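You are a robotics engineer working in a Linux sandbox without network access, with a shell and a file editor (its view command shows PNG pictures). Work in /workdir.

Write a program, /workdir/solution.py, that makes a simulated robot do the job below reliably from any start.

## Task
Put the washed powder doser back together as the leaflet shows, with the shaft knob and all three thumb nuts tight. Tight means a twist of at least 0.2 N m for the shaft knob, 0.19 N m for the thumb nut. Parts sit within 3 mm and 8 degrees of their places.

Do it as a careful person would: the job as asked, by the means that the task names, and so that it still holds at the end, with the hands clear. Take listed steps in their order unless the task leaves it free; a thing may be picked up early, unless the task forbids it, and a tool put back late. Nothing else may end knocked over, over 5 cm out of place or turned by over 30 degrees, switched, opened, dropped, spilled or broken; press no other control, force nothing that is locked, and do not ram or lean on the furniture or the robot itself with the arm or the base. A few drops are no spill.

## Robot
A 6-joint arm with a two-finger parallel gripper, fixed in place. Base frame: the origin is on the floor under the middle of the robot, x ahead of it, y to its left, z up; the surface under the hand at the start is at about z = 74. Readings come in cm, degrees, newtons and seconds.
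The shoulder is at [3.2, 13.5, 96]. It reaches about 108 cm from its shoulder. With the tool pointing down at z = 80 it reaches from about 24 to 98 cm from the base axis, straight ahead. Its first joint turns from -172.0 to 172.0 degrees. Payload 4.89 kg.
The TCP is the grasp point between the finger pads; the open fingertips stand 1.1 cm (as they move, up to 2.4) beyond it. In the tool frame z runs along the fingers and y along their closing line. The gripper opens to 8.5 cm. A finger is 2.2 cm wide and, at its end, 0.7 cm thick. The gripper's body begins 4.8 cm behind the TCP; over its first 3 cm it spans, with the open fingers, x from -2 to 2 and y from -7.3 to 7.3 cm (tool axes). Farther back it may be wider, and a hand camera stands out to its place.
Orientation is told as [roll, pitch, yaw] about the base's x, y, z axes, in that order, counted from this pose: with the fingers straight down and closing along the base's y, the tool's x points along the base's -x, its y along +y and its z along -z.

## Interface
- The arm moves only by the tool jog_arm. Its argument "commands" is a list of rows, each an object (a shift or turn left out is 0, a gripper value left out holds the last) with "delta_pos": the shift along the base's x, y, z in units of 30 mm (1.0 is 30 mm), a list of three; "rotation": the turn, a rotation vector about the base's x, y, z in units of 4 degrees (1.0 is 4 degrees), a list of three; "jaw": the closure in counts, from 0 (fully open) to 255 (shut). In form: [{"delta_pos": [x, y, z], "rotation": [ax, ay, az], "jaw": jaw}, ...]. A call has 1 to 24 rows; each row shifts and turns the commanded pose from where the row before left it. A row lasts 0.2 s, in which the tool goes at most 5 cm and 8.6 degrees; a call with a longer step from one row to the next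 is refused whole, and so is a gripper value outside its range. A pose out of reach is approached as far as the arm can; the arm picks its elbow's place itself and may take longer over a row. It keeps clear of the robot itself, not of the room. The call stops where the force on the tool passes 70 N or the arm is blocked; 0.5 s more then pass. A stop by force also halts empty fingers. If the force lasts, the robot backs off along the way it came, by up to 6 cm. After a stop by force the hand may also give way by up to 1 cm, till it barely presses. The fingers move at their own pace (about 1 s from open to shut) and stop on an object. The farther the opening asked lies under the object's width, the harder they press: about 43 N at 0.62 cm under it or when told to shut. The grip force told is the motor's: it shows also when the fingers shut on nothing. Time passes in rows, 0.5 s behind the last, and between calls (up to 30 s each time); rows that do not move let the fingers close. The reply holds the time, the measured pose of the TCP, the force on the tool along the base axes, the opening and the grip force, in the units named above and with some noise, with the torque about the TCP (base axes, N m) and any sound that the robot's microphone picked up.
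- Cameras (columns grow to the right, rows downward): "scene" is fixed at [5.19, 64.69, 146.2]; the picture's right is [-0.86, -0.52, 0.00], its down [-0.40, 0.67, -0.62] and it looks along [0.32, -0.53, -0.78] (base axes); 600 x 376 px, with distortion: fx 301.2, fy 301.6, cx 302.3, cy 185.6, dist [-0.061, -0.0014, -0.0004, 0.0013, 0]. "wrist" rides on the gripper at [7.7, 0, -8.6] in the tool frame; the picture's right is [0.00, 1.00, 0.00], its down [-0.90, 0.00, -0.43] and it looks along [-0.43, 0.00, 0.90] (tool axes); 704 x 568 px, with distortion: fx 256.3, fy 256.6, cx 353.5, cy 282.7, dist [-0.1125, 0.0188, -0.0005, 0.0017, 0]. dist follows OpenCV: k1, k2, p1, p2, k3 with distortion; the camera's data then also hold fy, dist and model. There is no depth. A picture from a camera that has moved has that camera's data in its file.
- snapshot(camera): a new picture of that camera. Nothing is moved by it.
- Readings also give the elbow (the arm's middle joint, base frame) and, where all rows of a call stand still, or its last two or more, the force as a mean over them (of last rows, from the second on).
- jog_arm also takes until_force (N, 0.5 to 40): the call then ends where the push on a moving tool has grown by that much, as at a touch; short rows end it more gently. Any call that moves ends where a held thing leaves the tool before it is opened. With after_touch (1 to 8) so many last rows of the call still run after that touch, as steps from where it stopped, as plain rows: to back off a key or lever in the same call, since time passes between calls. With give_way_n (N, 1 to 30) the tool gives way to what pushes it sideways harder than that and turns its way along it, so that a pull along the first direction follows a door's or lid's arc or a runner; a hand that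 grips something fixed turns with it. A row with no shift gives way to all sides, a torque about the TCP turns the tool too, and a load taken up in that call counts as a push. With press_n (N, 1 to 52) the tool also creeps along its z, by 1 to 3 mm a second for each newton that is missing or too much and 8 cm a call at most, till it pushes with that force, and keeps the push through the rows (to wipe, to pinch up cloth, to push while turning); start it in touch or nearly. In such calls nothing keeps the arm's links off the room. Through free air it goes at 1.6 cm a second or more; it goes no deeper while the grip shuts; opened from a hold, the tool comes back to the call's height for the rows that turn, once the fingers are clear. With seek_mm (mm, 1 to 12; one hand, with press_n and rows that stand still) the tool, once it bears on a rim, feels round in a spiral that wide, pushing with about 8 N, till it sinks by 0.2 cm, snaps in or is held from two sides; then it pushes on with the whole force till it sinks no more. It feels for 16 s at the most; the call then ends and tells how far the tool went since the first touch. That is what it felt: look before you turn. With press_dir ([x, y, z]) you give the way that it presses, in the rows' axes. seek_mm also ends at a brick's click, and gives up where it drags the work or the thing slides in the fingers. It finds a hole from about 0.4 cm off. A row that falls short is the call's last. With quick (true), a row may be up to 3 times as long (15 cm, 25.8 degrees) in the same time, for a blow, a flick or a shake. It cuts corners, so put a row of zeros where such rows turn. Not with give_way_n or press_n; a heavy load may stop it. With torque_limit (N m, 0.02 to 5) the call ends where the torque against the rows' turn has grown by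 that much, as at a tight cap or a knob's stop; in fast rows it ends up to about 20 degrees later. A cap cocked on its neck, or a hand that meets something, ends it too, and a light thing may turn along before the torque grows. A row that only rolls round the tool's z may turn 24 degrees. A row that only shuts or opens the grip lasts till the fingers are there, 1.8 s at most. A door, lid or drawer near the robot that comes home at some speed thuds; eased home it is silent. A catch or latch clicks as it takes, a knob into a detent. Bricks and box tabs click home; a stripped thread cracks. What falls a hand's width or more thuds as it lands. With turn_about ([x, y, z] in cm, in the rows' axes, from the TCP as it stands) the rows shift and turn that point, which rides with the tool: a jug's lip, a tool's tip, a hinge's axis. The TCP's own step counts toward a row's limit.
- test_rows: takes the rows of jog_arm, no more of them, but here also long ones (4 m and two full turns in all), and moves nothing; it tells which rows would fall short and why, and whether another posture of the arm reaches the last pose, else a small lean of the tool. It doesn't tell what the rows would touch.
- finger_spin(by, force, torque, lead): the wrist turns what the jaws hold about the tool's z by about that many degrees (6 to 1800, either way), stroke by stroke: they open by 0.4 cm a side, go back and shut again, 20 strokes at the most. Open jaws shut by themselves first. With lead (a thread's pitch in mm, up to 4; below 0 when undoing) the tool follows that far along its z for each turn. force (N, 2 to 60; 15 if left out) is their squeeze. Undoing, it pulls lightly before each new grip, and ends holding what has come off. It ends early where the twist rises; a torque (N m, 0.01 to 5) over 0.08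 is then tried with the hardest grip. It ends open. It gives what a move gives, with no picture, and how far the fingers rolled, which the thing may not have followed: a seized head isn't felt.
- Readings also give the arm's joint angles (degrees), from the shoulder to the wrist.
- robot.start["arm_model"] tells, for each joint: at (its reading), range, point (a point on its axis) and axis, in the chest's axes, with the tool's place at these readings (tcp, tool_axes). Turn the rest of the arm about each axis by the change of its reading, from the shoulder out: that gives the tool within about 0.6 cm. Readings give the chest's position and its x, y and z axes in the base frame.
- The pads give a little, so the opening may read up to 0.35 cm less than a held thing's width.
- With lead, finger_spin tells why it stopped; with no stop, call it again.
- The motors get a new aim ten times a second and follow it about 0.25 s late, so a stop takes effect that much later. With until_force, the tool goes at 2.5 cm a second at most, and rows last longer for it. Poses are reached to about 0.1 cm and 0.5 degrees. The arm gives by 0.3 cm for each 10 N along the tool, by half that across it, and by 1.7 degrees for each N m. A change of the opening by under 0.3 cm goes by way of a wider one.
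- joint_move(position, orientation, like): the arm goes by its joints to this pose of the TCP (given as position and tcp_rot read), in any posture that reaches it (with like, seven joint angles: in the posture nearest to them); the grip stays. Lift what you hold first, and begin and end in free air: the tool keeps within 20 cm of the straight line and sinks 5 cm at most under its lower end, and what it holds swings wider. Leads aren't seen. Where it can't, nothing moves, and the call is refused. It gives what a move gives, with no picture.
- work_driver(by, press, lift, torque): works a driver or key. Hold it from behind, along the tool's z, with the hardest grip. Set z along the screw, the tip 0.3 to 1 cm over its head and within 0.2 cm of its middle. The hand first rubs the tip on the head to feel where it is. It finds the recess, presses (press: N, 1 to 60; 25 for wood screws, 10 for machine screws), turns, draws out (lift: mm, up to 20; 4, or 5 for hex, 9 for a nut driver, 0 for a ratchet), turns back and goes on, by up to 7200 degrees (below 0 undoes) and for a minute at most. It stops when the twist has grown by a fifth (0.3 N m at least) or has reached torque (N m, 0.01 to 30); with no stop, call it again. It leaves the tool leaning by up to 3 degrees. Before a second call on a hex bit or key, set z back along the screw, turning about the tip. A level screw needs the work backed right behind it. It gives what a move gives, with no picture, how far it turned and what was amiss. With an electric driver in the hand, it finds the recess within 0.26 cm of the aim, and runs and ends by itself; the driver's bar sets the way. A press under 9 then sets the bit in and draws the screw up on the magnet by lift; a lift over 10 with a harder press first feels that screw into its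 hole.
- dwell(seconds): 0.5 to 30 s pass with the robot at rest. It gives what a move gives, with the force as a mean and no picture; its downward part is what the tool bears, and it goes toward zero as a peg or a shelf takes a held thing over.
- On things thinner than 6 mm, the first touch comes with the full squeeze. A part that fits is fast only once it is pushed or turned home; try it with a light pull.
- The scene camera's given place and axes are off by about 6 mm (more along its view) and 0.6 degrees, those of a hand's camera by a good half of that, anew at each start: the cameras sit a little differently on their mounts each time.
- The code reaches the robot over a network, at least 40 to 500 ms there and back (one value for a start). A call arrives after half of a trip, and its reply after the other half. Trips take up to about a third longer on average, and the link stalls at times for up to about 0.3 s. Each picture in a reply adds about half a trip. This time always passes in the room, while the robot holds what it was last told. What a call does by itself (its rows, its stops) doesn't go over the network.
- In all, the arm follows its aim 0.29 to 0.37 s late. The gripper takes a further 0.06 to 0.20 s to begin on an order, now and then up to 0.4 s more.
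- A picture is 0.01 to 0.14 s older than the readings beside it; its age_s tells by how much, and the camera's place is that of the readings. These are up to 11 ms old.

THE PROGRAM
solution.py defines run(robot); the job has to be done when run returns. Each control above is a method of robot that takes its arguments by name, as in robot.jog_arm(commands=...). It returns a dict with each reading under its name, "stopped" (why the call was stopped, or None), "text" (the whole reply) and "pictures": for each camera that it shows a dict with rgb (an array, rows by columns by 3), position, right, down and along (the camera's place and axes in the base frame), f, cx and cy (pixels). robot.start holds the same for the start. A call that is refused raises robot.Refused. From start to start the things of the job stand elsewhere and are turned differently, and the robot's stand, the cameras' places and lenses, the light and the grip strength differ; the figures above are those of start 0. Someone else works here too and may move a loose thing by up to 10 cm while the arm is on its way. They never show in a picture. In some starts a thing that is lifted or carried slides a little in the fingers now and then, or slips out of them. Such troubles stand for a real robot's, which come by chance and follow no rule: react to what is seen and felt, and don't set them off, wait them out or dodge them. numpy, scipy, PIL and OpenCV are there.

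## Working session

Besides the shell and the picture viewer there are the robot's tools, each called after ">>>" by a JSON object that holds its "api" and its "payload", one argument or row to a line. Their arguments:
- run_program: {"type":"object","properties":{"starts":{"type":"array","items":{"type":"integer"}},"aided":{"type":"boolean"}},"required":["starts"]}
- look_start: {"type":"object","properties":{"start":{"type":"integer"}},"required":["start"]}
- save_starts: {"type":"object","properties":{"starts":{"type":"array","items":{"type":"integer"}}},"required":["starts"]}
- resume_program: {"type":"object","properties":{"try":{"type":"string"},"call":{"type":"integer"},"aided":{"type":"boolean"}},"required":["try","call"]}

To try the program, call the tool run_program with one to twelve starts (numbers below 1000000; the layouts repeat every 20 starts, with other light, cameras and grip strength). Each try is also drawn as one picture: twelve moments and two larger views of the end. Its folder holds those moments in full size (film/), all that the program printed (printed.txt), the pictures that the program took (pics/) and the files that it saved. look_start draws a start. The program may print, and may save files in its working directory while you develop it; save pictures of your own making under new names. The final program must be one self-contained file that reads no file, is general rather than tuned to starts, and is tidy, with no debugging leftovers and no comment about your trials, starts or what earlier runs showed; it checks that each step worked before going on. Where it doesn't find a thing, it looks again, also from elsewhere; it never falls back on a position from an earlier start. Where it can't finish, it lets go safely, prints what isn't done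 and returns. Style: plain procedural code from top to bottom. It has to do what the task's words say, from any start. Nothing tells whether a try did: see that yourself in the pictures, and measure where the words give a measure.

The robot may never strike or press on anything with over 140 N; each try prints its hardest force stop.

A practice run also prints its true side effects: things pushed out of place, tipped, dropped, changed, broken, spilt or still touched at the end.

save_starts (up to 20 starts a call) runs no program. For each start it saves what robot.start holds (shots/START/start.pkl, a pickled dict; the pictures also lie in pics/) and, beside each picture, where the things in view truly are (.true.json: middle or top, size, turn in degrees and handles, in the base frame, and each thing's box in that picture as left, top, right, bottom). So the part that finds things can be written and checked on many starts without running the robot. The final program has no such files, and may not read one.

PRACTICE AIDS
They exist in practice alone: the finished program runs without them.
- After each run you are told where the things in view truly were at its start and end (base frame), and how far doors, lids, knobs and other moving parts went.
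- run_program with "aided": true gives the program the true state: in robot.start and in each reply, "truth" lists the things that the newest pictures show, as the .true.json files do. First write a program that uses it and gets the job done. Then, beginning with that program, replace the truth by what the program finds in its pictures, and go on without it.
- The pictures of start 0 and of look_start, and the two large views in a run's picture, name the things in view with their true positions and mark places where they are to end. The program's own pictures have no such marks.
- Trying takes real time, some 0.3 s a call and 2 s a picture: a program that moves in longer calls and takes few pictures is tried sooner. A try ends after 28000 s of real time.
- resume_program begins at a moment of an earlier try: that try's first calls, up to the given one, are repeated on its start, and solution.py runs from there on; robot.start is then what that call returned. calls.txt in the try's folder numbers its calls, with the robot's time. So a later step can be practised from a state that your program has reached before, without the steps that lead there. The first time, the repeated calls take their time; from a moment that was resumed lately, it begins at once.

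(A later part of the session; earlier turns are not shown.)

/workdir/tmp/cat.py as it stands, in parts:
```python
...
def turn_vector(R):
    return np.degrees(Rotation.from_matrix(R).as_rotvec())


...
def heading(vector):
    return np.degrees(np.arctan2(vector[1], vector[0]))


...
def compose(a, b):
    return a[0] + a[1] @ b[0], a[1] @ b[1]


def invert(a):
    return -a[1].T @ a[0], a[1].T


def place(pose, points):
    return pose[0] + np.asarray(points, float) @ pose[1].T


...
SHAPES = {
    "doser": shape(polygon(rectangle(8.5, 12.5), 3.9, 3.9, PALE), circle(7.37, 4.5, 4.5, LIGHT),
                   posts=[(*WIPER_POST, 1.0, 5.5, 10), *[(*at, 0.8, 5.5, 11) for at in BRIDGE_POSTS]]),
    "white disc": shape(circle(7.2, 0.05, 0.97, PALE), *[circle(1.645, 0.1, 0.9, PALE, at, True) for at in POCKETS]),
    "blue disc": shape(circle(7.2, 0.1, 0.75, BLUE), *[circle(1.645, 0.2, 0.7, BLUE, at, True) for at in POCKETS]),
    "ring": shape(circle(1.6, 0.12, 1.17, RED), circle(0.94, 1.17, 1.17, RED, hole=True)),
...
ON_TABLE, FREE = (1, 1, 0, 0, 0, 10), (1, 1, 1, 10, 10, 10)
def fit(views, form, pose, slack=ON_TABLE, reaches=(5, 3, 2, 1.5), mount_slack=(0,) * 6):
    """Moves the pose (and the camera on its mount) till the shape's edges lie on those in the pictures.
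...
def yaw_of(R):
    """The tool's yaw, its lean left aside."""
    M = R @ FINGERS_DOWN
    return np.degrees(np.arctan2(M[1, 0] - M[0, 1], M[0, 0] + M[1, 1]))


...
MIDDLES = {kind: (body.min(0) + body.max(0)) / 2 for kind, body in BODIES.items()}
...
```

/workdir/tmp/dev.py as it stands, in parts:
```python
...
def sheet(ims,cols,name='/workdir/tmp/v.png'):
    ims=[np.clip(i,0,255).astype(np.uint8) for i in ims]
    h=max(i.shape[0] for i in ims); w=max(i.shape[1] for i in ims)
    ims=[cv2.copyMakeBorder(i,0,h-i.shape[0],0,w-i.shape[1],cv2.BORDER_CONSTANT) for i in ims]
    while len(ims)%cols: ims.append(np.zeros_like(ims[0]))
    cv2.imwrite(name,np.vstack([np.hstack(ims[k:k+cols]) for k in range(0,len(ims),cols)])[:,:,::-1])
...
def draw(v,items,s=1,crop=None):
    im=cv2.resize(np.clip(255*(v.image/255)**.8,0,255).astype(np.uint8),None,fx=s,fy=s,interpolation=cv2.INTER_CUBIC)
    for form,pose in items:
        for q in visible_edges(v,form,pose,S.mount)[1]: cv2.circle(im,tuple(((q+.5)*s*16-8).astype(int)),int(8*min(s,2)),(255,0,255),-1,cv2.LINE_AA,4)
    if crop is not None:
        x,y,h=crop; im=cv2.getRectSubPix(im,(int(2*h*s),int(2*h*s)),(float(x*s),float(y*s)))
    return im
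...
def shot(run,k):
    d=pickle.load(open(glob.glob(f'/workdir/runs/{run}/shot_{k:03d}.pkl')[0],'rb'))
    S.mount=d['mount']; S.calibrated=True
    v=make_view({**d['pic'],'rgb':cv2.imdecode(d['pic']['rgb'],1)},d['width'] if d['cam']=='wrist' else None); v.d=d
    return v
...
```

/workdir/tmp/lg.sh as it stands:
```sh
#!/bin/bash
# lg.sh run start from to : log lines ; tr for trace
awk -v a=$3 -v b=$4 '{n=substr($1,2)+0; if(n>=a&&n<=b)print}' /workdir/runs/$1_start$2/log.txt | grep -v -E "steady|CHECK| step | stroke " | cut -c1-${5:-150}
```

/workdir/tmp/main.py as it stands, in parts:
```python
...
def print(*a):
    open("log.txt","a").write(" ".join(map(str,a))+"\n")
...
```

```bash
cd /workdir; tmp/lg.sh 016 12 358 460; echo; tmp/lg.sh 016 8 354 430 | cut -c1-130; tmp/lg.sh 016 12 615 625; for s in 2 8 17; do grep -A14 "take bridge" runs/016_start$s/log.txt | grep -v -E "steady|remeasure" | cut -c1-140; done
```

```text
[358 t776 p89] screwed nut 0.345 2191
[358 t776 p89] plan bridge 1.16
[358 t776 p89] take bridge [48.6 29.1 74. ] tilt 0 grip [0.   1.72 2.63] 0.96 lean 0
[361 t781 p90] remeasure bridge [0.02 0.02 0.  ] [ 0.   0.  -0.2] 0.97
[363 t783 p91] remeasure bridge [-0.02  0.01  0.  ] [0. 0. 0.] 0.87
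[365 t786 p91] down [-0.03  0.04  0.02] [0.  0.  0.1]
[367 t789 p91] shut 0.99 28.2 [-0.03  0.04  0.04] [-0.6 -0.4 -0.3]
[368 t789 p92] remeasure bridge [0.02 0.05 0.  ] [0.  0.  1.3] 0.69
[368 t789 p92] grip [0.06 0.01 0.03] [-0.3  0.1 -1.4]
[372 t799 p93] in hand [-0.04 -0.07  0.14 -0.    1.26  0.68] 0.68 w 0.99 
[372 t799 p93] put bridge 0 0.5 [75.56 29.96 87.86]
[374 t803 p93] lowered True [ 0.09 -0.05  1.78] [ 0.   0.4 -2.6] [0.0, -0.03, 0.0]
[375 t807 p93] pushed False [-0.    0.01 -0.01] [-2.3 -0.5 11.4] [-0.08, 0.18, 0.15]
[378 t811 p94] in hand [-0.05 -0.08  0.14 -0.    1.41  1.19] 0.77 w 0.99 
[378 t811 p94] put bridge 1 0.5 [75.65 30.11 88.  ]
[380 t815 p94] lowered True [-0.04 -0.06  0.82] [-1.9 -0.1 -3.2] [-0.02, 0.0, -0.02]
[381 t818 p94] pushed False [-0.03 -0.04 -0.18] [-4.9 -0.6 10.3] [0.05, 0.15, 0.05]
[384 t822 p95] in hand [ 0.    0.03 -0.04 -0.    1.31  0.5 ] 0.68 w 0.91 
[384 t822 p95] put bridge 2 0.5 [75.62 30.18 87.95]
[386 t825 p95] lowered True [ 0.07 -0.04  1.68] [ 0.3  0.1 -2.4] [-0.02, -0.05, -0.01]
[387 t829 p95] pushed False [-0.03 -0.04 -0.14] [-4.7 -4.7 12.3] [0.03, 0.16, 0.0]
[388 t832 p95] HITCH bridge it doesn't go onto its seat [75.7 30.2 91.6] 0.91
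[392 t844 p95] laid bridge [51. 60. 74.] tilt 0 [ 0.01  0.02 -0.1 ] 0.91
[400 t863 p98] recognise bridge [51.  60.  74.5] -> [51.  60.  74.5] tilt 1 0.99
[407 t885 p101] missed {}
[407 t885 p101] plan bridge 1.14
[407 t885 p101] take bridge [51. 60. 74.] tilt 0 grip [ 0.   -1.72  2.63] 0.96 lean 0
[409 t891 p102] remeasure bridge [0.03 0.01 0.  ] [0. 0. 0.] 0.93
[411 t893 p103] remeasure bridge [-0.    0.01  0.  ] [ 0.  0. -0.] 0.82
[413 t896 p103] down [-0.02 -0.07 -0.19] [-1.3 -0.7 -0.1]
[415 t898 p103] shut 0.94 28.0 [-0.02 -0.07 -0.17] [ 0.  -0.6  1.5]
[416 t898 p104] remeasure bridge [0. 0. 0.] [ 0.   0.  -0.4] 0.71
[416 t898 p104] grip [ 0.01 -0.04 -0.2 ] [0.  0.  0.5]
[419 t906 p105] in hand [ 0.04  0.03 -0.01 -0.   -0.72  0.02] 0.68 w 0.94 
[419 t906 p105] put bridge 0 0.5 [75.6  30.03 87.63]
[421 t911 p105] lowered True [-0.09 -0.06  0.03] [ 0.7  0.9 -2.7] [0.08, -0.06, -0.06]
[424 t915 p106] seated [-0.05 -0.03 -0.02] [ 0.    0.   -0.08] 0.84
[424 t915 p106] plan nut 1.2
[424 t915 p106] take nut [65.4 54.8 74. ] tilt 0 grip [0.   0.   2.85] 2.4 lean 0
[427 t920 p107] remeasure nut [0.05 0.03 0.  ] [ 0.  0. -0.] 0.93
[429 t922 p108] remeasure nut [-0.05 -0.05  0.  ] [ 0.  0. -0.] 0.93
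[431 t925 p108] down [-0.12 -0.09 -0.04] [-0.5  1.   0.3]
[433 t928 p108] shut 2.46 27.5 [-0.12 -0.09 -0.02] [-0.4 -0.2  0.7]
[434 t928 p109] remeasure nut [ 0.01 -0.01  0.  ] [ 0.  0. -0.] 1.0
[434 t928 p109] grip [-0.06 -0.05 -0.03] [ 0.  -0.   0.1]
[438 t937 p110] in hand [-0.05 -0.01  0.04 -0.    0.07  0.  ] 0.94 w 2.46 
[438 t937 p110] put nut 0 0.42 [73.92 40.03 89.02]
[440 t941 p110] touch True [-0.09 -0.04  0.76]
[443 t951 p110] first turn None 300 [-1.3 -2.2  0.3] [-0.07, 0.05, 0.01] 2.4

[354 t894 p99] screwed knob 0.344 2173
[354 t894 p99] plan wiper -inf
[354 t894 p99] detour 0.25
[354 t894 p99] take wiper [ 33.5 -45.1  75.3] tilt 86 grip [-0.11  1.88  0.19] 2.5 lean 0
[362 t914 p102] remeasure wiper [0.04 0.02 0.09] [-0.7  3.8  0.3] 0.72
[364 t917 p103] remeasure wiper [ 0.02 -0.02 -0.03] [ 2.  -3.5 -1.2] 0.68
[366 t922 p103] down [ 0.03 -0.05  0.62] [ 0.  -0.3  1.8]
[368 t926 p103] HITCH wiper the fingers met something on their way down [ 33.6 -45.3  84.9] 4.22
[375 t941 p106] recognise wiper [ 32.8 -45.4  74. ] -> [ 33.6 -45.1  75.4] tilt 81 0.76
[382 t974 p109] recognise wiper [ 33.6 -45.1  75.4] -> [ 33.6 -45.1  75.4] tilt 83 0.67
[382 t974 p109] missed {}
[382 t974 p109] plan wiper -inf
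[382 t974 p109] detour -0.16
[382 t974 p109] take wiper [ 33.6 -45.1  75.4] tilt 83 grip [0.57 1.87 0.43] 2.86 lean 0
[391 t1010 p112] remeasure wiper [-0.01  0.04  0.05] [1.  0.4 0.4] 0.66
[393 t1012 p113] remeasure wiper [-0.02 -0.    0.02] [-0.2  0.  -0.1] 0.74
[395 t1017 p113] down [0.17 0.06 0.02] [ 0.3 -0.2  0.9]
[397 t1020 p113] shut 2.43 29.6 [0.18 0.06 0.04] [0.1 0.  0.7]
[398 t1020 p114] grip [ 0.06  0.06 -0.14] [-0.1 -0.1 -0.1]
[402 t1034 p114] laid wiper [54.2 -5.5 75.4] tilt 83 [ 0.22 -0.02  0.03] 2.43
[410 t1054 p117] recognise wiper [54.2 -5.5 75.4] -> [54.4 -5.8 75. ] tilt 88 0.79
[410 t1054 p117] plan wiper -inf
[410 t1054 p117] detour 0.89
[410 t1054 p117] take wiper [54.4 -5.8 75. ] tilt 88 grip [-2.42  1.75  0.66] 1.28 lean 35
[419 t1085 p120] remeasure wiper [0.   0.01 0.02] [ 1.8  0.5 -0. ] 0.87
[421 t1087 p121] remeasure wiper [-0. -0.  0.] [ 0.4 -0.1  0.1] 0.87
[423 t1091 p121] down [0.03 0.04 0.04] [ 0.3  0.7 -1.3]
[425 t1094 p121] shut 1.32 30.0 [0.03 0.03 0.06] [-0.8 -1.1 -0.1]
[426 t1094 p122] grip [-0.03  0.06 -0.02] [-0.2  0.   0.1]
[430 t1108 p122] laid wiper [54.4 -5.7 78.4] tilt 90 [-0.01 -0.09  0.03] 1.32
[616 t1321 p142] recognise nut [59.3 36.2 74.9] -> [59.2 36.2 74.8] tilt 5 0.79
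[616 t1321 p142] missed {}
[616 t1321 p142] plan nut -0.84
[616 t1321 p142] detour 0.13
[616 t1321 p142] take nut [59.2 36.2 74. ] tilt 0 grip [0.   0.   2.85] 2.4 lean 0
[619 t1338 p143] remeasure nut [-0.01 -0.03  0.  ] [ 0.  0. -0.] 0.83
[621 t1340 p144] remeasure nut [-0.08  0.03  0.  ] [ 0.  0. -0.] 0.9
[623 t1343 p144] down [ 0.24 -0.24  3.22] [-2.4 -0.7  6.5]
[625 t1348 p144] HITCH nut the fingers met something on their way down [59.4 35.9 86.9] 4.33
[342 t821 p80] take bridge [ 64.1 -24.2  74. ] tilt 0 grip [0.   1.72 2.63] 0.96 lean 0
[349 t834 p82] down [-0.01  0.01  0.4 ] [ 0.3 -1.1 -0.9]
[351 t838 p82] shut 0.91 42.7 [-0.02  0.02  0.39] [-0.2  0.4  2.5]
[352 t838 p83] grip [-0.02  0.01  0.39] [-0.  -0.1  0.2]
[352 t838 p83] way out [-0.7  1.3  0. ]
[358 t851 p84] in hand [ 0.02 -0.02  0.02 -0.   -0.28 -0.03] 0.74 w 0.91 
[358 t851 p84] put bridge 0 0.5 [ 78.14 -35.72  88.22]
[627 t1621 p169] take bridge [ 34.9 -24.1  74. ] tilt 0 grip [ 0.   -1.72  2.63] 0.96 lean 0
[634 t1632 p171] down [-0.07  0.13 -0.1 ] [-0.6  0.3 -0.1]
[636 t1635 p171] shut 0.92 30.4 [-0.03  0.01 -0.1 ] [-0.4  0.  -0.1]
[637 t1635 p172] grip [ 0.03 -0.04 -0.1 ] [-0.2  0.1  0.4]
[637 t1635 p172] way out [-1.9  3.2  0. ]
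[642 t1647 p173] in hand [-0.03 -0.07  0.13  0.    1.35  0.51] 0.84 w 0.92 
[642 t1647 p173] put bridge 0 0.5 [ 53.38 -39.32  87.73]
[328 t681 p74] take bridge [ 53.6 -16.8  74. ] tilt 0 grip [0.   1.72 2.63] 0.96 lean 0
[335 t691 p76] down [ 0.06  0.02 -0.06] [-0.4 -0.8  0.3]
[337 t693 p76] shut 0.95 34.0 [ 0.06  0.03 -0.05] [-0.7  0.  -0.8]
[338 t693 p77] grip [ 0.01  0.01 -0.05] [ 0.1 -0.1 -0.3]
[342 t703 p78] in hand [ 0.   -0.03 -0.04 -0.   -0.3   0.01] 0.56 w 0.95 
[342 t703 p78] put bridge 0 0.5 [ 67.53 -32.23  87.78]
[344 t708 p78] lowered True [0.02 0.02 0.01] [-0.4  0.1 -3.2] [-0.02, -0.02, 0.0]
```

```bash
cd /workdir; cat > tmp/t33.py <<'EOF'
exec(open('/workdir/tmp/dev.py').read())
ims=[]
for run,ks in (('016_start12',(91,92,93,94)),('016_start8',(172,173))):
  for k in ks:
    v=shot(run,k); d=v.d
    t=[t for t in d['truth'] if t['name']=='hopper bridge'][0]
    if d['held']: pose=compose(v.tool,invert(d['grip']))
    else: pose=[p for kk,p in d['loose'] if kk=='bridge'][0]
    print(k,t['centre'],t['yaw'],t['tilt'],'model',place(pose,MIDDLES['bridge']).round(2),round(heading(pose[1][:,0]),2),'tool yaw',round(yaw_of(v.tool[1]),2))
    f=fit([v],SHAPES['bridge'],pose,ON_TABLE if k in (91,92,172) else (0.3,0.3,0.3,3,3,3),(7,4,2.5,1.5))
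    print('   fit',f[0][0].round(2),turn_vector(f[0][1]@pose[1].T).round(2),f[2])
    ims.append(draw(v,[(SHAPES['bridge'],f[0])],2,(330,200,170)))
sheet(ims,3)
EOF
python3 tmp/t33.py
```

```text
91 [48.6, 29.1, 74.5] -92.0 0 model [48.63 29.16 74.5 ] 88.18 tool yaw 88.54
   fit [48.61 29.17 74.  ] [0.   0.   0.04] 0.8778625726699829
92 [48.6, 29.2, 74.5] -91.0 0 model [48.64 29.22 74.54] 88.1 tool yaw 88.1
   fit [48.63 29.22 74.04] [-0.   -0.    1.38] 0.6904761791229248
93 [73.9, 30.0, 89.4] 90.0 0 model [74.01 29.96 89.34] -89.73 tool yaw -91.14
   fit [73.94 29.93 88.71] [ 1.47 -2.16 -0.75] 0.7460674047470093
94 [73.8, 30.0, 89.4] 89.0 1 model [73.91 29.96 89.31] -90.18 tool yaw -91.6
   fit [73.83 29.91 88.68] [ 1.59 -1.67 -1.28] 0.7110525965690613
172 [35.0, -24.1, 74.5] -20.0 0 model [ 34.97 -24.12  74.4 ] 160.78 tool yaw -19.22
   fit [ 34.94 -24.17  73.9 ] [-0.  -0.  -0.4] 0.8795180916786194
173 [52.2, -38.1, 89.3] -135.0 0 model [ 52.12 -38.15  89.29] 45.1 tool yaw -134.52
   fit [ 52.06 -38.14  88.68] [ 0.04 -2.07 -0.56] 0.8695833086967468
```

View /workdir/tmp/v.png

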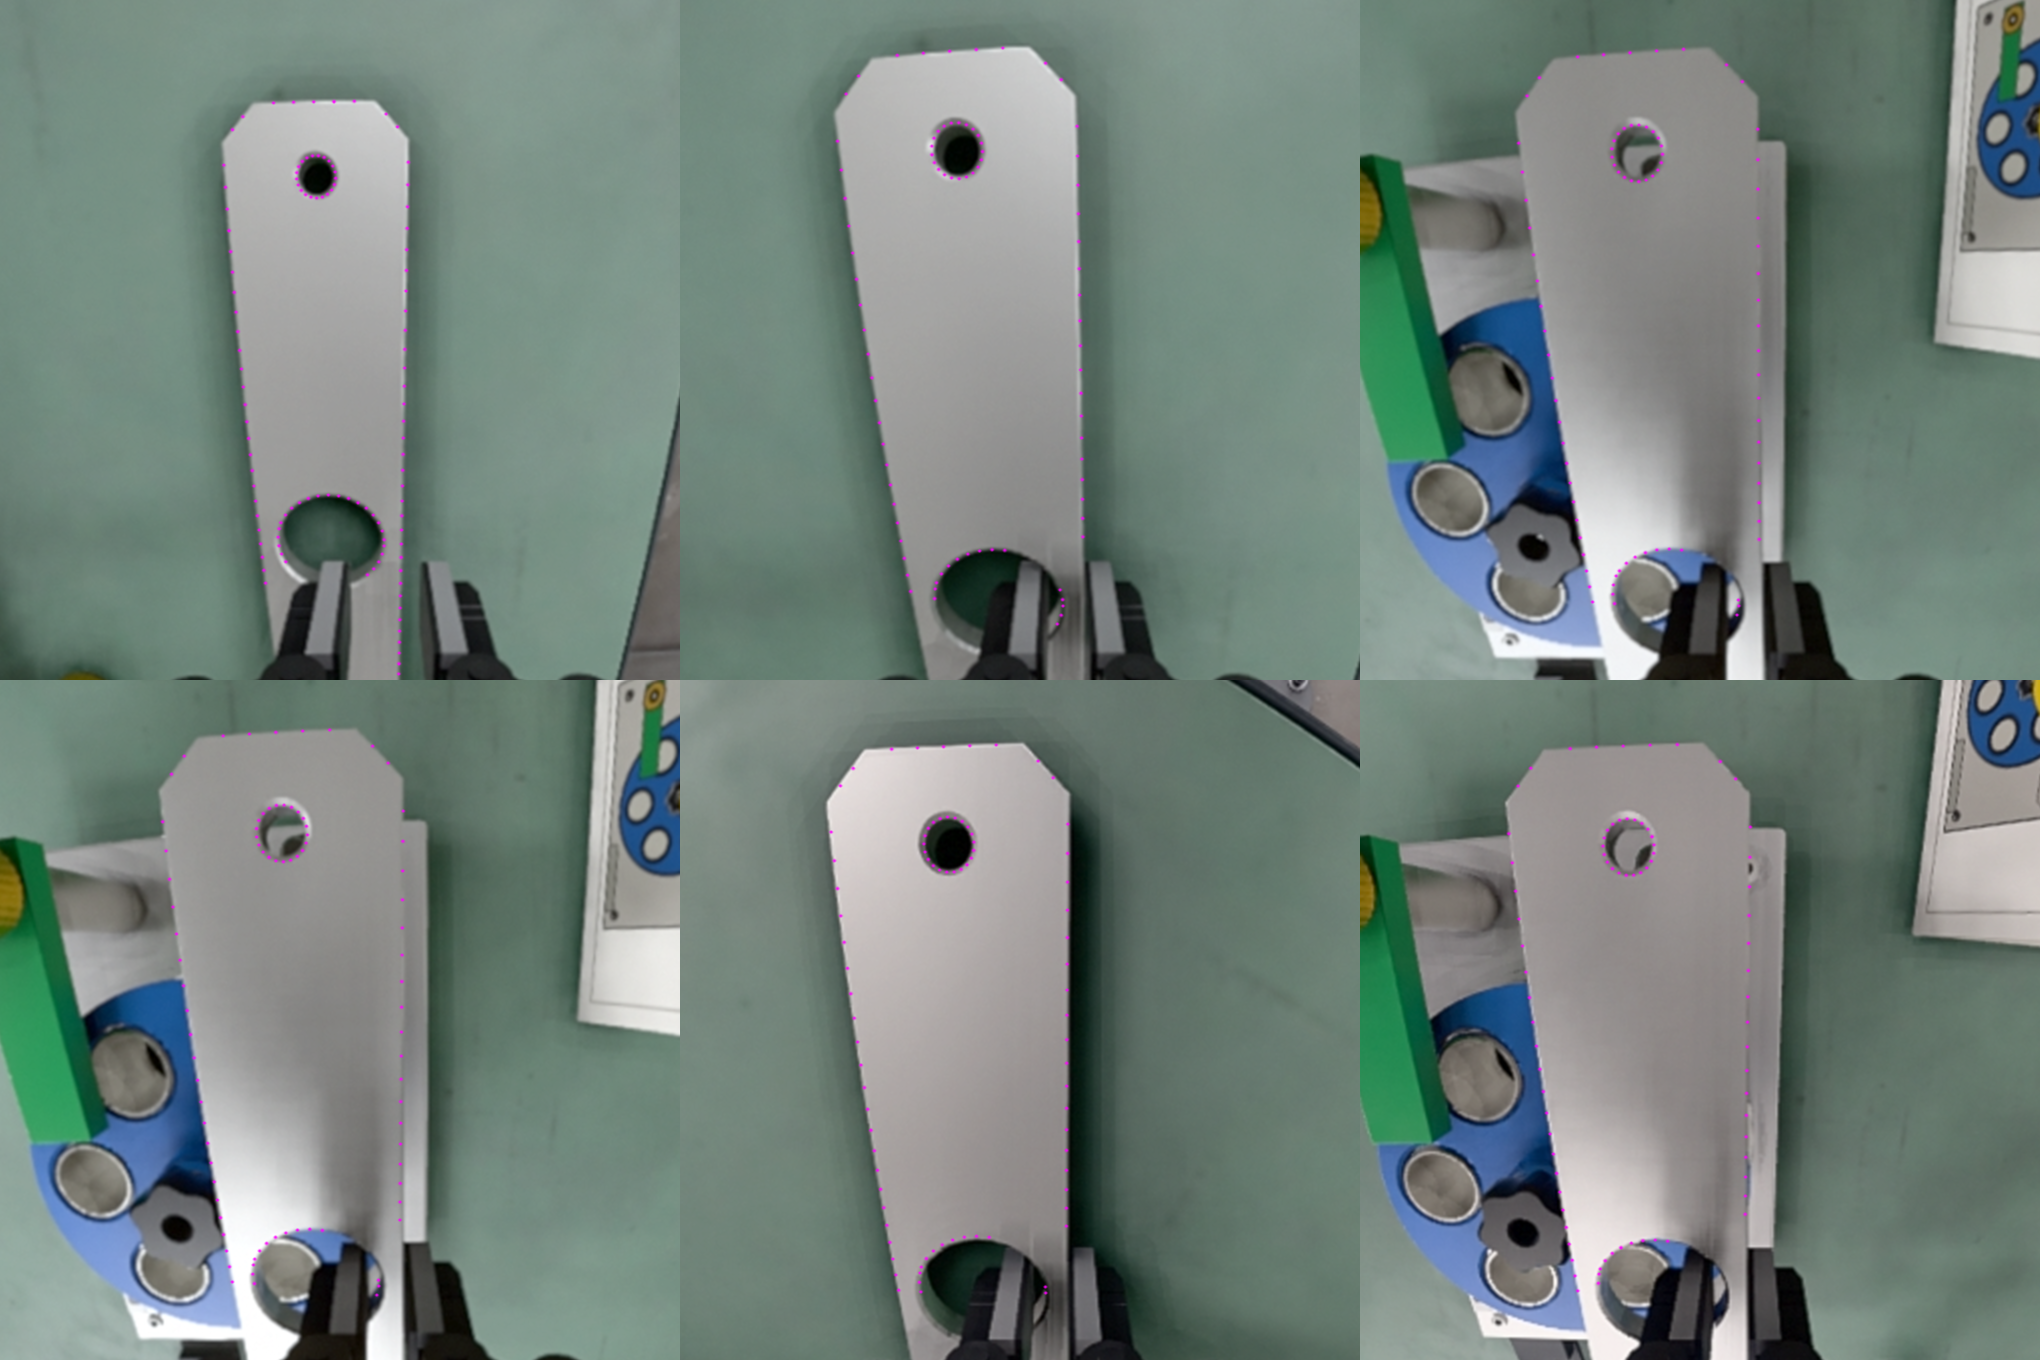

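```bash
cd /workdir; ls; wc -l src/*; cat build.sh; cat src/a_core.py src/e_move.py
```

```text
__pycache__
build.sh
old
pics
runs
shots
solution.py
src
start0
tmp
   92 src/a_core.py
  152 src/b_pic.py
  227 src/c_fit.py
  213 src/d_find.py
  153 src/e_move.py
  273 src/f_plan.py
   43 src/g_seat.py
  125 src/g_turn.py
  145 src/h_hand.py
  143 src/j_search.py
  206 src/k_fit.py
  143 src/z_run.py
 1915 total
#!/bin/bash
# usage: build.sh [extra.py] | build.sh final
cd /workdir
if [ "$1" = final ]; then cat src/*.py | grep -v '#DBG$' > solution.py
else cat src/*.py tmp/dbg.py $1 > solution.py
fi
python3 -m py_compile solution.py
"""Assembles the powder doser in the order of its leaflet.

Lengths are in cm, angles in degrees, forces in N. A pose is a pair (place, rotation matrix).
The doser's frame has its origin on the table under the shaft, x away from the label, y to the left.
"""
from itertools import product
from types import SimpleNamespace

import cv2
import numpy as np
from scipy.spatial import ConvexHull, cKDTree
from scipy.spatial.transform import Rotation

TABLE = 74.0
UP = np.array([0.0, 0.0, 1.0])
FINGERS_DOWN = np.diag([-1.0, 1.0, -1.0])
CAMERA_IN_TOOL = np.array([7.68, 0.0, -8.58])
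CAMERA_SLANT = 25.5
FULL_OPENING = 8.53
SPARE = 0.9

S = SimpleNamespace()


class Hitch(Exception):
    """A step didn't go as planned."""


# ---------------------------------------------------------------- geometry

def turn(vector):
    return Rotation.from_rotvec(np.radians(vector)).as_matrix()


def turn_vector(R):
    return np.degrees(Rotation.from_matrix(R).as_rotvec())


def about_z(angle):
    return turn([0, 0, angle])


def heading(vector):
    return np.degrees(np.arctan2(vector[1], vector[0]))


def wrap(angle, period=360):
    return (angle + period / 2) % period - period / 2


def unit(vectors):
    return vectors / np.maximum(np.linalg.norm(vectors, axis=-1, keepdims=True), 1e-9)


def apart(a, b):
    return float(np.hypot(a[0] - b[0], a[1] - b[1]))


def tilt_of(R):
    return np.degrees(np.arccos(np.clip(R[2, 2], -1, 1)))


def compose(a, b):
    return a[0] + a[1] @ b[0], a[1] @ b[1]


def invert(a):
    return -a[1].T @ a[0], a[1].T


def place(pose, points):
    return pose[0] + np.asarray(points, float) @ pose[1].T


def level_pose(x, y, z, yaw=0.0):
    return np.array([x, y, z], float), about_z(yaw)


def tool_axes(yaw, lean=0.0):
    """The tool with its camera behind it as seen along yaw, the fingers leaning ahead by lean."""
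    return about_z(yaw) @ turn([0, -lean, 0]) @ FINGERS_DOWN


def tip_depth(width):
    """How far the fingertips stand beyond the TCP at this opening."""
    return 2.4 + 5.715 * (np.sqrt(1 - (width / 11.43 - 0.105) ** 2) - 0.9945)


def box_corners(x, y, z):
    return np.array([[a, b, c] for a in x for b in y for c in z], float)


# ---------------------------------------------------------------- the arm

def note(reply):
    S.p = np.array(reply["position"], float)
    S.R = Rotation.from_euler("xyz", reply["tcp_rot"], degrees=True).as_matrix() @ FINGERS_DOWN
    S.width, S.force, S.joints = reply["width"], np.array(reply["ft_force"], float), reply["joint angles"]
    S.reply = reply
    return reply["stopped"]


def aim_anew():
    S.aim, S.checks = (S.p, S.R), np.ones(6)


def jog(rows, **options):
    """Runs the rows and keeps count of the commanded pose; returns why they were stopped, or None."""
    for first in range(0, len(rows), 24):
        stopped = note(S.robot.jog_arm(commands=rows[first:first + 24], **options))
        for step in rows[first:first + 24]:
            S.aim = nudged(S.aim, np.r_[step["delta_pos"], step["rotation"]] * (3, 3, 3, 4, 4, 4))
        if stopped or "press_n" in options or "give_way_n" in options:
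            aim_anew()
        if stopped:
            return stopped
    return None


def steady():
    """Sets the count of the commanded pose right by a reading in free air, which scatters around it."""
    error = np.r_[S.p - S.aim[0], turn_vector(S.R @ S.aim[1].T)]
    log("steady", error.round(2), S.checks[:3])  #DBG
    if np.abs(error[:3]).max() > 1 or np.abs(error[3:]).max() > 3:
        aim_anew()
    else:
        S.checks = np.minimum(S.checks + 1, 8)
        S.aim = nudged(S.aim, np.clip(error, -0.25, 0.25) / S.checks)


def row(shift=(0, 0, 0), rotation=(0, 0, 0)):
    return {"delta_pos": [float(a) / 3 for a in shift], "rotation": [float(a) / 4 for a in rotation]}


def jaw_row(width):
    return {**row(), "jaw": int(np.clip(round((FULL_OPENING - width) * 30), 0, 255))}


def open_to(width):
    if abs(S.width - width) > 0.1:
        jog([jaw_row(width)])


def wrist_joints(p, R):
    """Where the three joints of the wrist are in this pose, from the hand to the forearm."""
    wrist = p - 24.2 * R[:, 2]
    offset = wrist - S.pivot
    across = about_z(heading(offset) - np.degrees(np.arcsin(13.3 / max(np.hypot(*offset[:2]), 14))))[:, 1]
    middle = wrist - 10 * unit(np.cross(R[:, 2], across))
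    return np.array([wrist, middle, middle - 13.3 * across])


def yaw_of(R):
    """The tool's yaw, its lean left aside."""
    M = R @ FINGERS_DOWN
    return np.degrees(np.arctan2(M[1, 0] - M[0, 1], M[0, 0] + M[1, 1]))


def twist(p, R):
    """How far the last joint is from its middle in this pose."""
    joints = wrist_joints(p, R)
    return heading((joints[1] - joints[0]) @ R)


def stretch(p, R):
    """The distance from shoulder to wrist in this pose; the straight arm spans 81.7."""
    return float(np.linalg.norm(wrist_joints(p, R)[2] - S.pivot))


def reachable(p, R):
    return 19 < stretch(p, R) < 81 and abs(twist(p, R)) < 166


def pulled_in(pose):
    """The pose, drawn toward the robot till it is in reach."""
    p, R = pose
    while stretch(p, R) > 81 and apart(p, S.pivot) > 40:
        p = p + 0.3 * unit((S.pivot - p) * [1, 1, 0])
    return p, R


def above(pose, height):
    return pose[0] + height * UP, pose[1]


def backed(tool, distance):
    return tool[0] - distance * tool[1][:, 2], tool[1]


def poses_between(start, end, step):
    """The way from pose to pose: round the robot's column, and with the last joint inside its range."""
    (p0, R0), (p1, R1) = start, end
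    a0, a1 = p0 - S.pivot, p1 - S.pivot
    swing = wrap(heading(a1) - heading(a0))
    yaw0, yaw1 = yaw_of(R0), yaw_of(R1)
    spin = wrap(yaw1 - yaw0)
    spin += 360 * round((twist(p1, R1) - twist(p0, R0) + swing - spin) / 360)
    lean0 = about_z(-yaw0) @ R0
    lean = turn_vector(about_z(-yaw1) @ R1 @ lean0.T)
    count = max(1, int(np.ceil(max(np.linalg.norm(p1 - p0) * (1 + abs(swing) / 500) / step,
                                   (abs(spin) + np.linalg.norm(lean)) / 8))))
    poses = []
    for t in np.linspace(0, 1, count + 1):
        p = p0 + t * (p1 - p0)
        if abs(swing) > 40:
            p = S.pivot + about_z(swing * t) @ (a0 + t * (about_z(-swing) @ a1 - a0))
        poses.append((p, about_z(yaw0 + spin * t) @ turn(lean * t) @ lean0))
    return poses


def rows_between(start, end, step):
    poses = poses_between(start, end, step)
    return [row(b[0] - a[0], turn_vector(b[1] @ a[1].T)) for a, b in zip(poses, poses[1:])]


def move(*poses, step=4.0, rest=0):
    """Goes through the poses, pausing at each corner."""
    rows, last = [], S.aim
    for pose in poses:
        rows += ([row()] if rows else []) + rows_between(last, pose, step)
        last = pose
    stopped = jog(rows + [row()] * rest)
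    if stopped:
        raise Hitch(f"the arm was {stopped}")


def advance(way, length, force, pace=0.5):
    """Goes this way by length, or till it meets this force; tells whether it did."""
    count, (p, R), checks = max(1, int(np.ceil(length / pace))), S.aim, S.checks
    stopped = jog([row(way * length / count)] * count, until_force=force)
    if stopped:
        S.aim, S.checks = (p + way * ((S.p - p) @ way), R), np.where(np.abs(np.r_[way, 0, 0, 0]) > 0.3, 1, checks)
    return bool(stopped)


def look():
    return make_view(S.robot.snapshot(camera="wrist")["pictures"]["wrist"], S.width)


def camera_at(point, yaw, lean=0.0):
    """The tool pose that puts the camera at this point."""
    R = tool_axes(yaw, lean)
    return np.array(point, float) - R @ CAMERA_IN_TOOL, R
```

```bash
cd /workdir; cat src/f_plan.py
```

```text
# ---------------------------------------------------------------- room for the gripper

def lathe(*profile, at=(0, 0)):
    """Points on the skin of a round body, given as (radius, height) pairs."""
    rings = []
    for a, b in zip(np.array(profile, float), profile[1:]):
        for radius, z in np.linspace(a, b, int(np.linalg.norm(b - a) / 0.45) + 2):
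            angles = np.linspace(0, 2 * np.pi, int(radius * 18) + 1, endpoint=False)
            rings.append(np.c_[at[0] + radius * np.cos(angles), at[1] + radius * np.sin(angles), z + 0 * angles])
    return np.vstack(rings)


def block(*spans):
    return box_corners(*[np.linspace(low, high, int((high - low) / 0.5) + 2) for low, high in spans])


BODIES = {
    "white disc": lathe((7.2, 0), (7.2, 1), (1.6, 1), (1.6, 2.6), (0, 2.6)),
    "blue disc": lathe((7.2, 0), (7.2, 0.8), (1.6, 0.8), (1.6, 2.2), (0, 2.2)),
    "ring": lathe((1.6, 0), (1.6, 1.2), (1, 1.2)),
    "sleeve": lathe((1.6, 0), (1.6, 4.6), (1.3, 4.6)),
    "knob": lathe((1.4, 0), (1.64, 0.9), (1.64, 2.2), (0, 2.2)),
    "nut": lathe((0.87, 0), (1.2, 0.45), (1.2, 1.6), (0, 1.6)),
    "wiper": np.r_[block((-4.35, 4.35), (-1.1, 1.1), (0, 1.2)), block((0.4, 4), (-0.15, 0.15), (-1.2, 0))],
    "bridge": block((-11.6, 11.6), (-2.2, 2.2), (0, 1)),
    "hopper": lathe((1.6, 0), (1.6, 2.8), (2, 2.9), (4.5, 7.1), (4.6, 11.3), (4.3, 11.3)),
    "screen": lathe((4.2, 0), (4.2, 0.5), (0.7, 0.5), (0.7, 3), (0, 3)),
    "lid": lathe((4.7, 0), (4.7, 1), (1.05, 1), (1.05, 3.1), (0, 3.1)),
    "doser": np.vstack([
        block((-8.5, 8.5), (-12.5, 12.5), (3.6, 4)), lathe((7.4, 4.5), (0.9, 4.5), (0.9, 10.4), (0.4, 11.6)),
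        lathe((1, 4), (1, 10.3), (0.4, 12.7), at=WIPER_POST),
        *[lathe((0.8, 4), (0.8, 11.2), (0.4, 11.2), (0.4, 13.2), at=at) for at in BRIDGE_POSTS],
        *[lathe((0.9, 0), (0.9, 3.5), at=at) for at in rectangle(7.2, 11.2)]]),
}
HEIGHTS = {kind: body[:, 2].max() for kind, body in BODIES.items()}
EITHER_WAY_UP = ("sleeve", "ring", "bridge")

# The ways in which a part can lie on the table, as turns from upright; the first is its usual one.
LIES = {**{kind: [(0, 0, 0), (0, 14, 0)] for kind in BODIES},
        **{kind: [(0, 0, 0), (0, 90, 0)] for kind in ("sleeve", "ring")},
        "nut": [(0, 0, 0), (0, 50, 0), (0, 90, 0), (0, 180, 0)],
        "knob": [(0, 0, 0), (0, 75, 0), (0, 180, 0)],
        "hopper": [(0, 0, 0), (0, 67, 0), (0, 90, 0), (0, 180, 0)],
        "wiper": [(0, -14, 0), (52, 0, 0), (-52, 0, 0), (90, 0, 0), (-90, 0, 0), (180, 0, 0), (0, 90, 0)]}
MIDDLES = {kind: (body.min(0) + body.max(0)) / 2 for kind, body in BODIES.items()}


def resting(kind, R, at, level=TABLE):
    """The pose of a part that is turned like this and rests on the level, its middle over at."""
    body = BODIES[kind] @ R.T
    return np.r_[at[:2] - (body.min(0) + body.max(0))[:2] / 2, level - body[:, 2].min()], R


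def standing(pose):
    return tilt_of(pose[1]) < 30


def normalised(kind, pose):
    """The same pose, told with the right side up where the part has none."""
    if kind in EITHER_WAY_UP and pose[1][2, 2] < -0.1:
        return compose(pose, (HEIGHTS[kind] * UP, turn([180, 0, 0])))
    return pose


def form_of(part):
    return (SHAPES if standing(part.pose) else WHOLES)[part.kind]


def middle_of(part):
    return place(part.pose, MIDDLES[part.kind])


def without(parts, part):
    return [other for other in parts if other is not part]


def solid(mask, size):
    return cv2.morphologyEx(mask.astype(np.uint8), cv2.MORPH_OPEN, np.ones((size, size))) > 0


def table_grid():
    """Cells over all the table: in the doser's frame, and in the robot's."""
    local = plan_grid((0, 0), 68, 0.4)
    return local, S.base[0][:2] + local @ S.base[1][:2, :2].T


def map_table(views):
    """Notes the table's outline, and points on the leaflet behind the doser."""
    local, grid = table_grid()
    table, seen = fused([table_view(view) for view in views], grid, TABLE, "table")
    S.outline = ConvexHull(grid[solid(table > 0.7, 12)]).equations
    leaflet = solid((cv2.medianBlur(table, 5) < 0.4) & seen & (local[..., 0] > 9), 24)
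    for strip, line in zip(leaflet[::3], local[::3]):
        if strip.any() and abs(line[0, 1]) < 62:
            u, v = line[strip.argmax()]
            slope = [(u + 0.45 * z + back, v, z) for z in range(28) for back in range(0, 28 - z, 2)]
            S.leaflet = np.r_[S.leaflet, place(S.base, slope)]


def map_holders(views):
    """Notes points on the black holders; what is known of them gives way where three of these views show the place."""
    views, (_, grid), points = [table_view(view) for view in views], table_grid(), []
    vacant = on_table(grid) > 3
    for part in S.loose:
        for core in place(part.pose, CORES[part.kind]) if part.kind != "wiper" else ():
            vacant &= np.linalg.norm(grid - core[:2], axis=-1) > FEET[part.kind] + 0.6
    for z in TABLE + np.arange(0.6, 3.7, 0.5):
        black = solid((fused(views, grid, z, "holder")[0] > 0.8) & vacant, 3)
        points.append(np.c_[grid[black], np.full(black.sum(), z)])
    old, new = S.holders, np.vstack(points)
    if len(old):
        old, new = old[times_seen(views, old) < 3], new[times_seen(views, new) >= 3]
    S.holders = np.r_[old, new]


def times_seen(views, points):
    return sum(sees(view, project(view, points)).astype(int) for view in views)


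def obstacles(but=None):
    things = [place(part.pose, BODIES[part.kind]) for part in S.loose + S.fitted if part is not but]
    return np.vstack([place(S.base, BODIES["doser"]), S.leaflet, S.holders, *things])


def unhidden(views, middle, but=None):
    """The views without the places where a known thing may hide a part that has its middle here."""
    points = surroundings(obstacles(but), middle, middle[2] + 1)[0]
    return [masked(view, points, 0.4) for view in views]


def surroundings(points, middle, lowest=TABLE):
    """The obstacles that the gripper can meet near middle, and the tall ones that the wrist can meet."""
    near = (np.linalg.norm(points[:, :2] - middle[:2], axis=1) < 26) & (points[:, 2] > lowest)
    return points[near], points[points[:, 2] > TABLE + 4][::3]


def gripper_boxes(width, opening):
    """The gripper between two openings, as boxes (low and high corner) on one side of the tool."""
    inner, outer, tip = width / 2, opening / 2, tip_depth(width)
    return np.array([[(-1.1, inner, -30), (1.1, outer + 0.8, tip)],
                     [(-1.35, inner, -30), (1.35, outer + 1.5, tip - 1.5)],
                     [(-1.95, inner, -30), (1.95, outer + 3.05, tip - 3.6)],
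                     [(-2, 0, -30), (2, min(outer + 4.5, 7.3), -4.8)],
                     [(-3.9, 0, -30), (3.9, 4.3, -6.3)],
                     [(0, 0, -30), (10.2, 2.3, -7.3)]])


def box_feet(tool, boxes):
    """The lowest level of each box."""
    up = tool[1][2]
    return tool[0][2] + (boxes[:, :, ::2] * up[::2]).min(1).sum(1) - abs(up[1]) * boxes[:, 1, 1]


def clearance(tool, boxes, scene):
    """The least gap around gripper and wrist as they come into this pose, from above or along the fingers."""
    points, tall = scene
    feet = box_feet(tool, boxes) - TABLE
    gap = min(feet[1:].min(), np.inf if feet[0] > 0.1 else -2)
    for joint in wrist_joints(*tool):
        gap = min(gap, joint[2] - TABLE - 7, np.linalg.norm(tall - joint, axis=1).min() - 7)
    for rise in (0, 1.2, 2.5, 4, 6) if tool[1][2, 2] > -0.995 else (0,):
        local = (points - tool[0] - rise * UP) @ tool[1]
        local[:, 1] = np.abs(local[:, 1])
        local = local[(local[:, 2] < 4.5) & (local[:, 1] < 9.5) & (np.abs(local[:, 0] - 3) < 9.5)]
        for low, high in boxes if len(local) else ():
            beyond = np.maximum(low - local, local - high)
            gap = min(gap, (np.linalg.norm(np.maximum(beyond, 0), axis=1) + np.minimum(beyond.max(1), 0)).min())
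    return gap


def ease(tool, grip, spare, scene, enough, headroom):
    """How well the gripper fits into this pose, opened by spare: up to enough, and below 0 where it touches."""
    if not (reachable(*tool) and reachable(*above(tool, headroom))):
        return -np.inf
    gap = clearance(tool, gripper_boxes(grip.width, grip.width + spare), scene)
    return min(gap, enough) + 3 * min(gap - 0.1, 0)


def best_of(options):
    """The option whose first item is the greatest."""
    return max(options, key=lambda option: option[0], default=(-np.inf, None))


# ---------------------------------------------------------------- choosing a grip

# For each part: the width that the fingers close on, and the height of their tips over the part's foot.
GRIPS = {"white disc": (3.2, 1.25), "blue disc": (3.2, 1.0), "ring": (3.2, 0.2), "sleeve": (3.2, 3.3),
         "knob": (3.4, 0.9), "nut": (2.4, 0.45), "wiper": (2.2, 0.25), "bridge": (0.96, 0.2),
         "hopper": (0.45, 8.8), "screen": (1.36, 1.3), "lid": (2.1, 1.35)}
SCREWED = ("knob", "nut")
LEANS = (0, -12, 12, -24, 24, -36, 36)


def grip_spots(kind, lean):
    """Where on a part the fingers may close: x, y, the tool's yaw, the width, and what speaks against it."""
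    yaws, width = range(0, 360, 60 if kind == "knob" else 15), GRIPS[kind][0]
    if kind == "bridge":
        beside_hole = [(0, y, yaw, width, 0) for y in (-1.72, 1.72) for yaw in (0, 180) if lean == 0]
        return beside_hole + [(x, 0, yaw, 4.4, 0.05 + 0.02 * abs(x)) for x in (-2.7, 0, 2.7) for yaw in (0, 180)]
    if kind == "wiper":
        return [(x, 0, yaw, width, 0.05 * abs(x + 1)) for x in (-2, -1, 0, 1, 2, 3) for yaw in (0, 180)]
    if kind == "hopper":
        return [(*about_z(yaw)[:2, 1] * side, yaw, width, 0) for yaw in yaws for side in (-4.38, 4.38)]
    return [(*about_z(yaw)[:2, 0] * off, yaw, width, 0.3 * abs(off)) for yaw in yaws
            for off in ((0,) if kind in SCREWED else (0, -0.55, 0.55))]


def upright_grips(kind, leans):
    """The grips on a standing part: the tool's pose in its frame, the width, and what speaks against each."""
    for lean in leans:
        edge = 0.7 * np.clip(lean / 25, -1, 1)
        z = GRIPS[kind][1] + (1.1 - abs(edge)) * np.sin(np.radians(abs(lean)))
        for x, y, yaw, width, cost in grip_spots(kind, lean):
            R = tool_axes(yaw, lean)
            yield SimpleNamespace(pose=(np.array([x, y, z]) - R @ (edge, 0, tip_depth(width)), R),
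                                  width=width, cost=cost + 0.008 * abs(lean), lie=turn(LIES[kind][0]))


def ranked(part, grips, points):
    """The grips that the part can be taken with where it lies, the best first, each with its rating.

    After hitches chance has a say, so that the same grip isn't tried over and over.
    """
    scene, options, best = surroundings(points, part.pose[0], TABLE + 0.1), [], -np.inf
    for grip in grips:
        if 0.75 - grip.cost > best - 0.4:
            tool = compose(part.pose, grip.pose)
            rating = ease(tool, grip, SPARE, scene, 0.75, 6) - grip.cost - 0.0005 * abs(twist(*tool))
            rating -= 0.15 * min(S.hitches, 4) * S.dice.random()
            options, best = options + [(rating, grip)], max(best, rating)
    return sorted([option for option in options if option[0] > -2], key=lambda option: -option[0])


def seat_scene(seat, but=None):
    return surroundings(obstacles(but), seat[0], seat[0][2] - 1.5)


def plan_setting(kind, grip, seat, scene):
    """The best of the ways in which a part that is held in this grip sits alike on its seat: rating and pose."""
    options, count = [], 24 if kind == "knob" else SIDES.get(kind, 24)
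    for k in range(count):
        pose = compose(seat, level_pose(0, 0, 0, 360 * k / count))
        tool = compose(pose, grip.pose)
        rating = ease(tool, grip, 0.55, scene, 0.5, ENTRIES[kind] + 1)
        options.append((rating - 0.0005 * abs(twist(*tool) - 160 * (kind in SCREWED)), pose))
    return best_of(options)


def plan_grip(part, seat):
    """The grip with the most room both where a standing part is and at its seat: its rating and the grip."""
    scene, best = seat_scene(seat, part), (-np.inf, None)
    for rating, grip in ranked(part, upright_grips(part.kind, (0,) if part.kind in SCREWED else LEANS), obstacles(part)):
        if rating + 0.4 < best[0]:
            break
        best = best_of([best, (rating + plan_setting(part.kind, grip, seat, scene)[0], grip)])
    return best


def way_out(part):
    """The least level shift that takes a part clear of what hangs over it."""
    body, (points, _) = place(part.pose, BODIES[part.kind]), surroundings(obstacles(part), part.pose[0])
    beside = cKDTree(points)
    overhead = cKDTree(points[points[:, 2] > body[:, 2].max() + 0.3][:, :2].reshape(-1, 2))
    room = min(0.3, beside.query(body)[0].min()) - 0.05
    for length in np.arange(0, 9, 0.75):
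        for way in [about_z(angle)[:, 0] for angle in range(0, 360, 20)] if length else [0 * UP]:
            if overhead.query((body + length * way)[:, :2], distance_upper_bound=0.55)[0].min() > 0.55 and all(
                    beside.query(body + t * way, distance_upper_bound=1)[0].min() > room
                    for t in np.arange(0.4, length + 0.4, 0.4)):
                return length * way
    return 0 * UP
```

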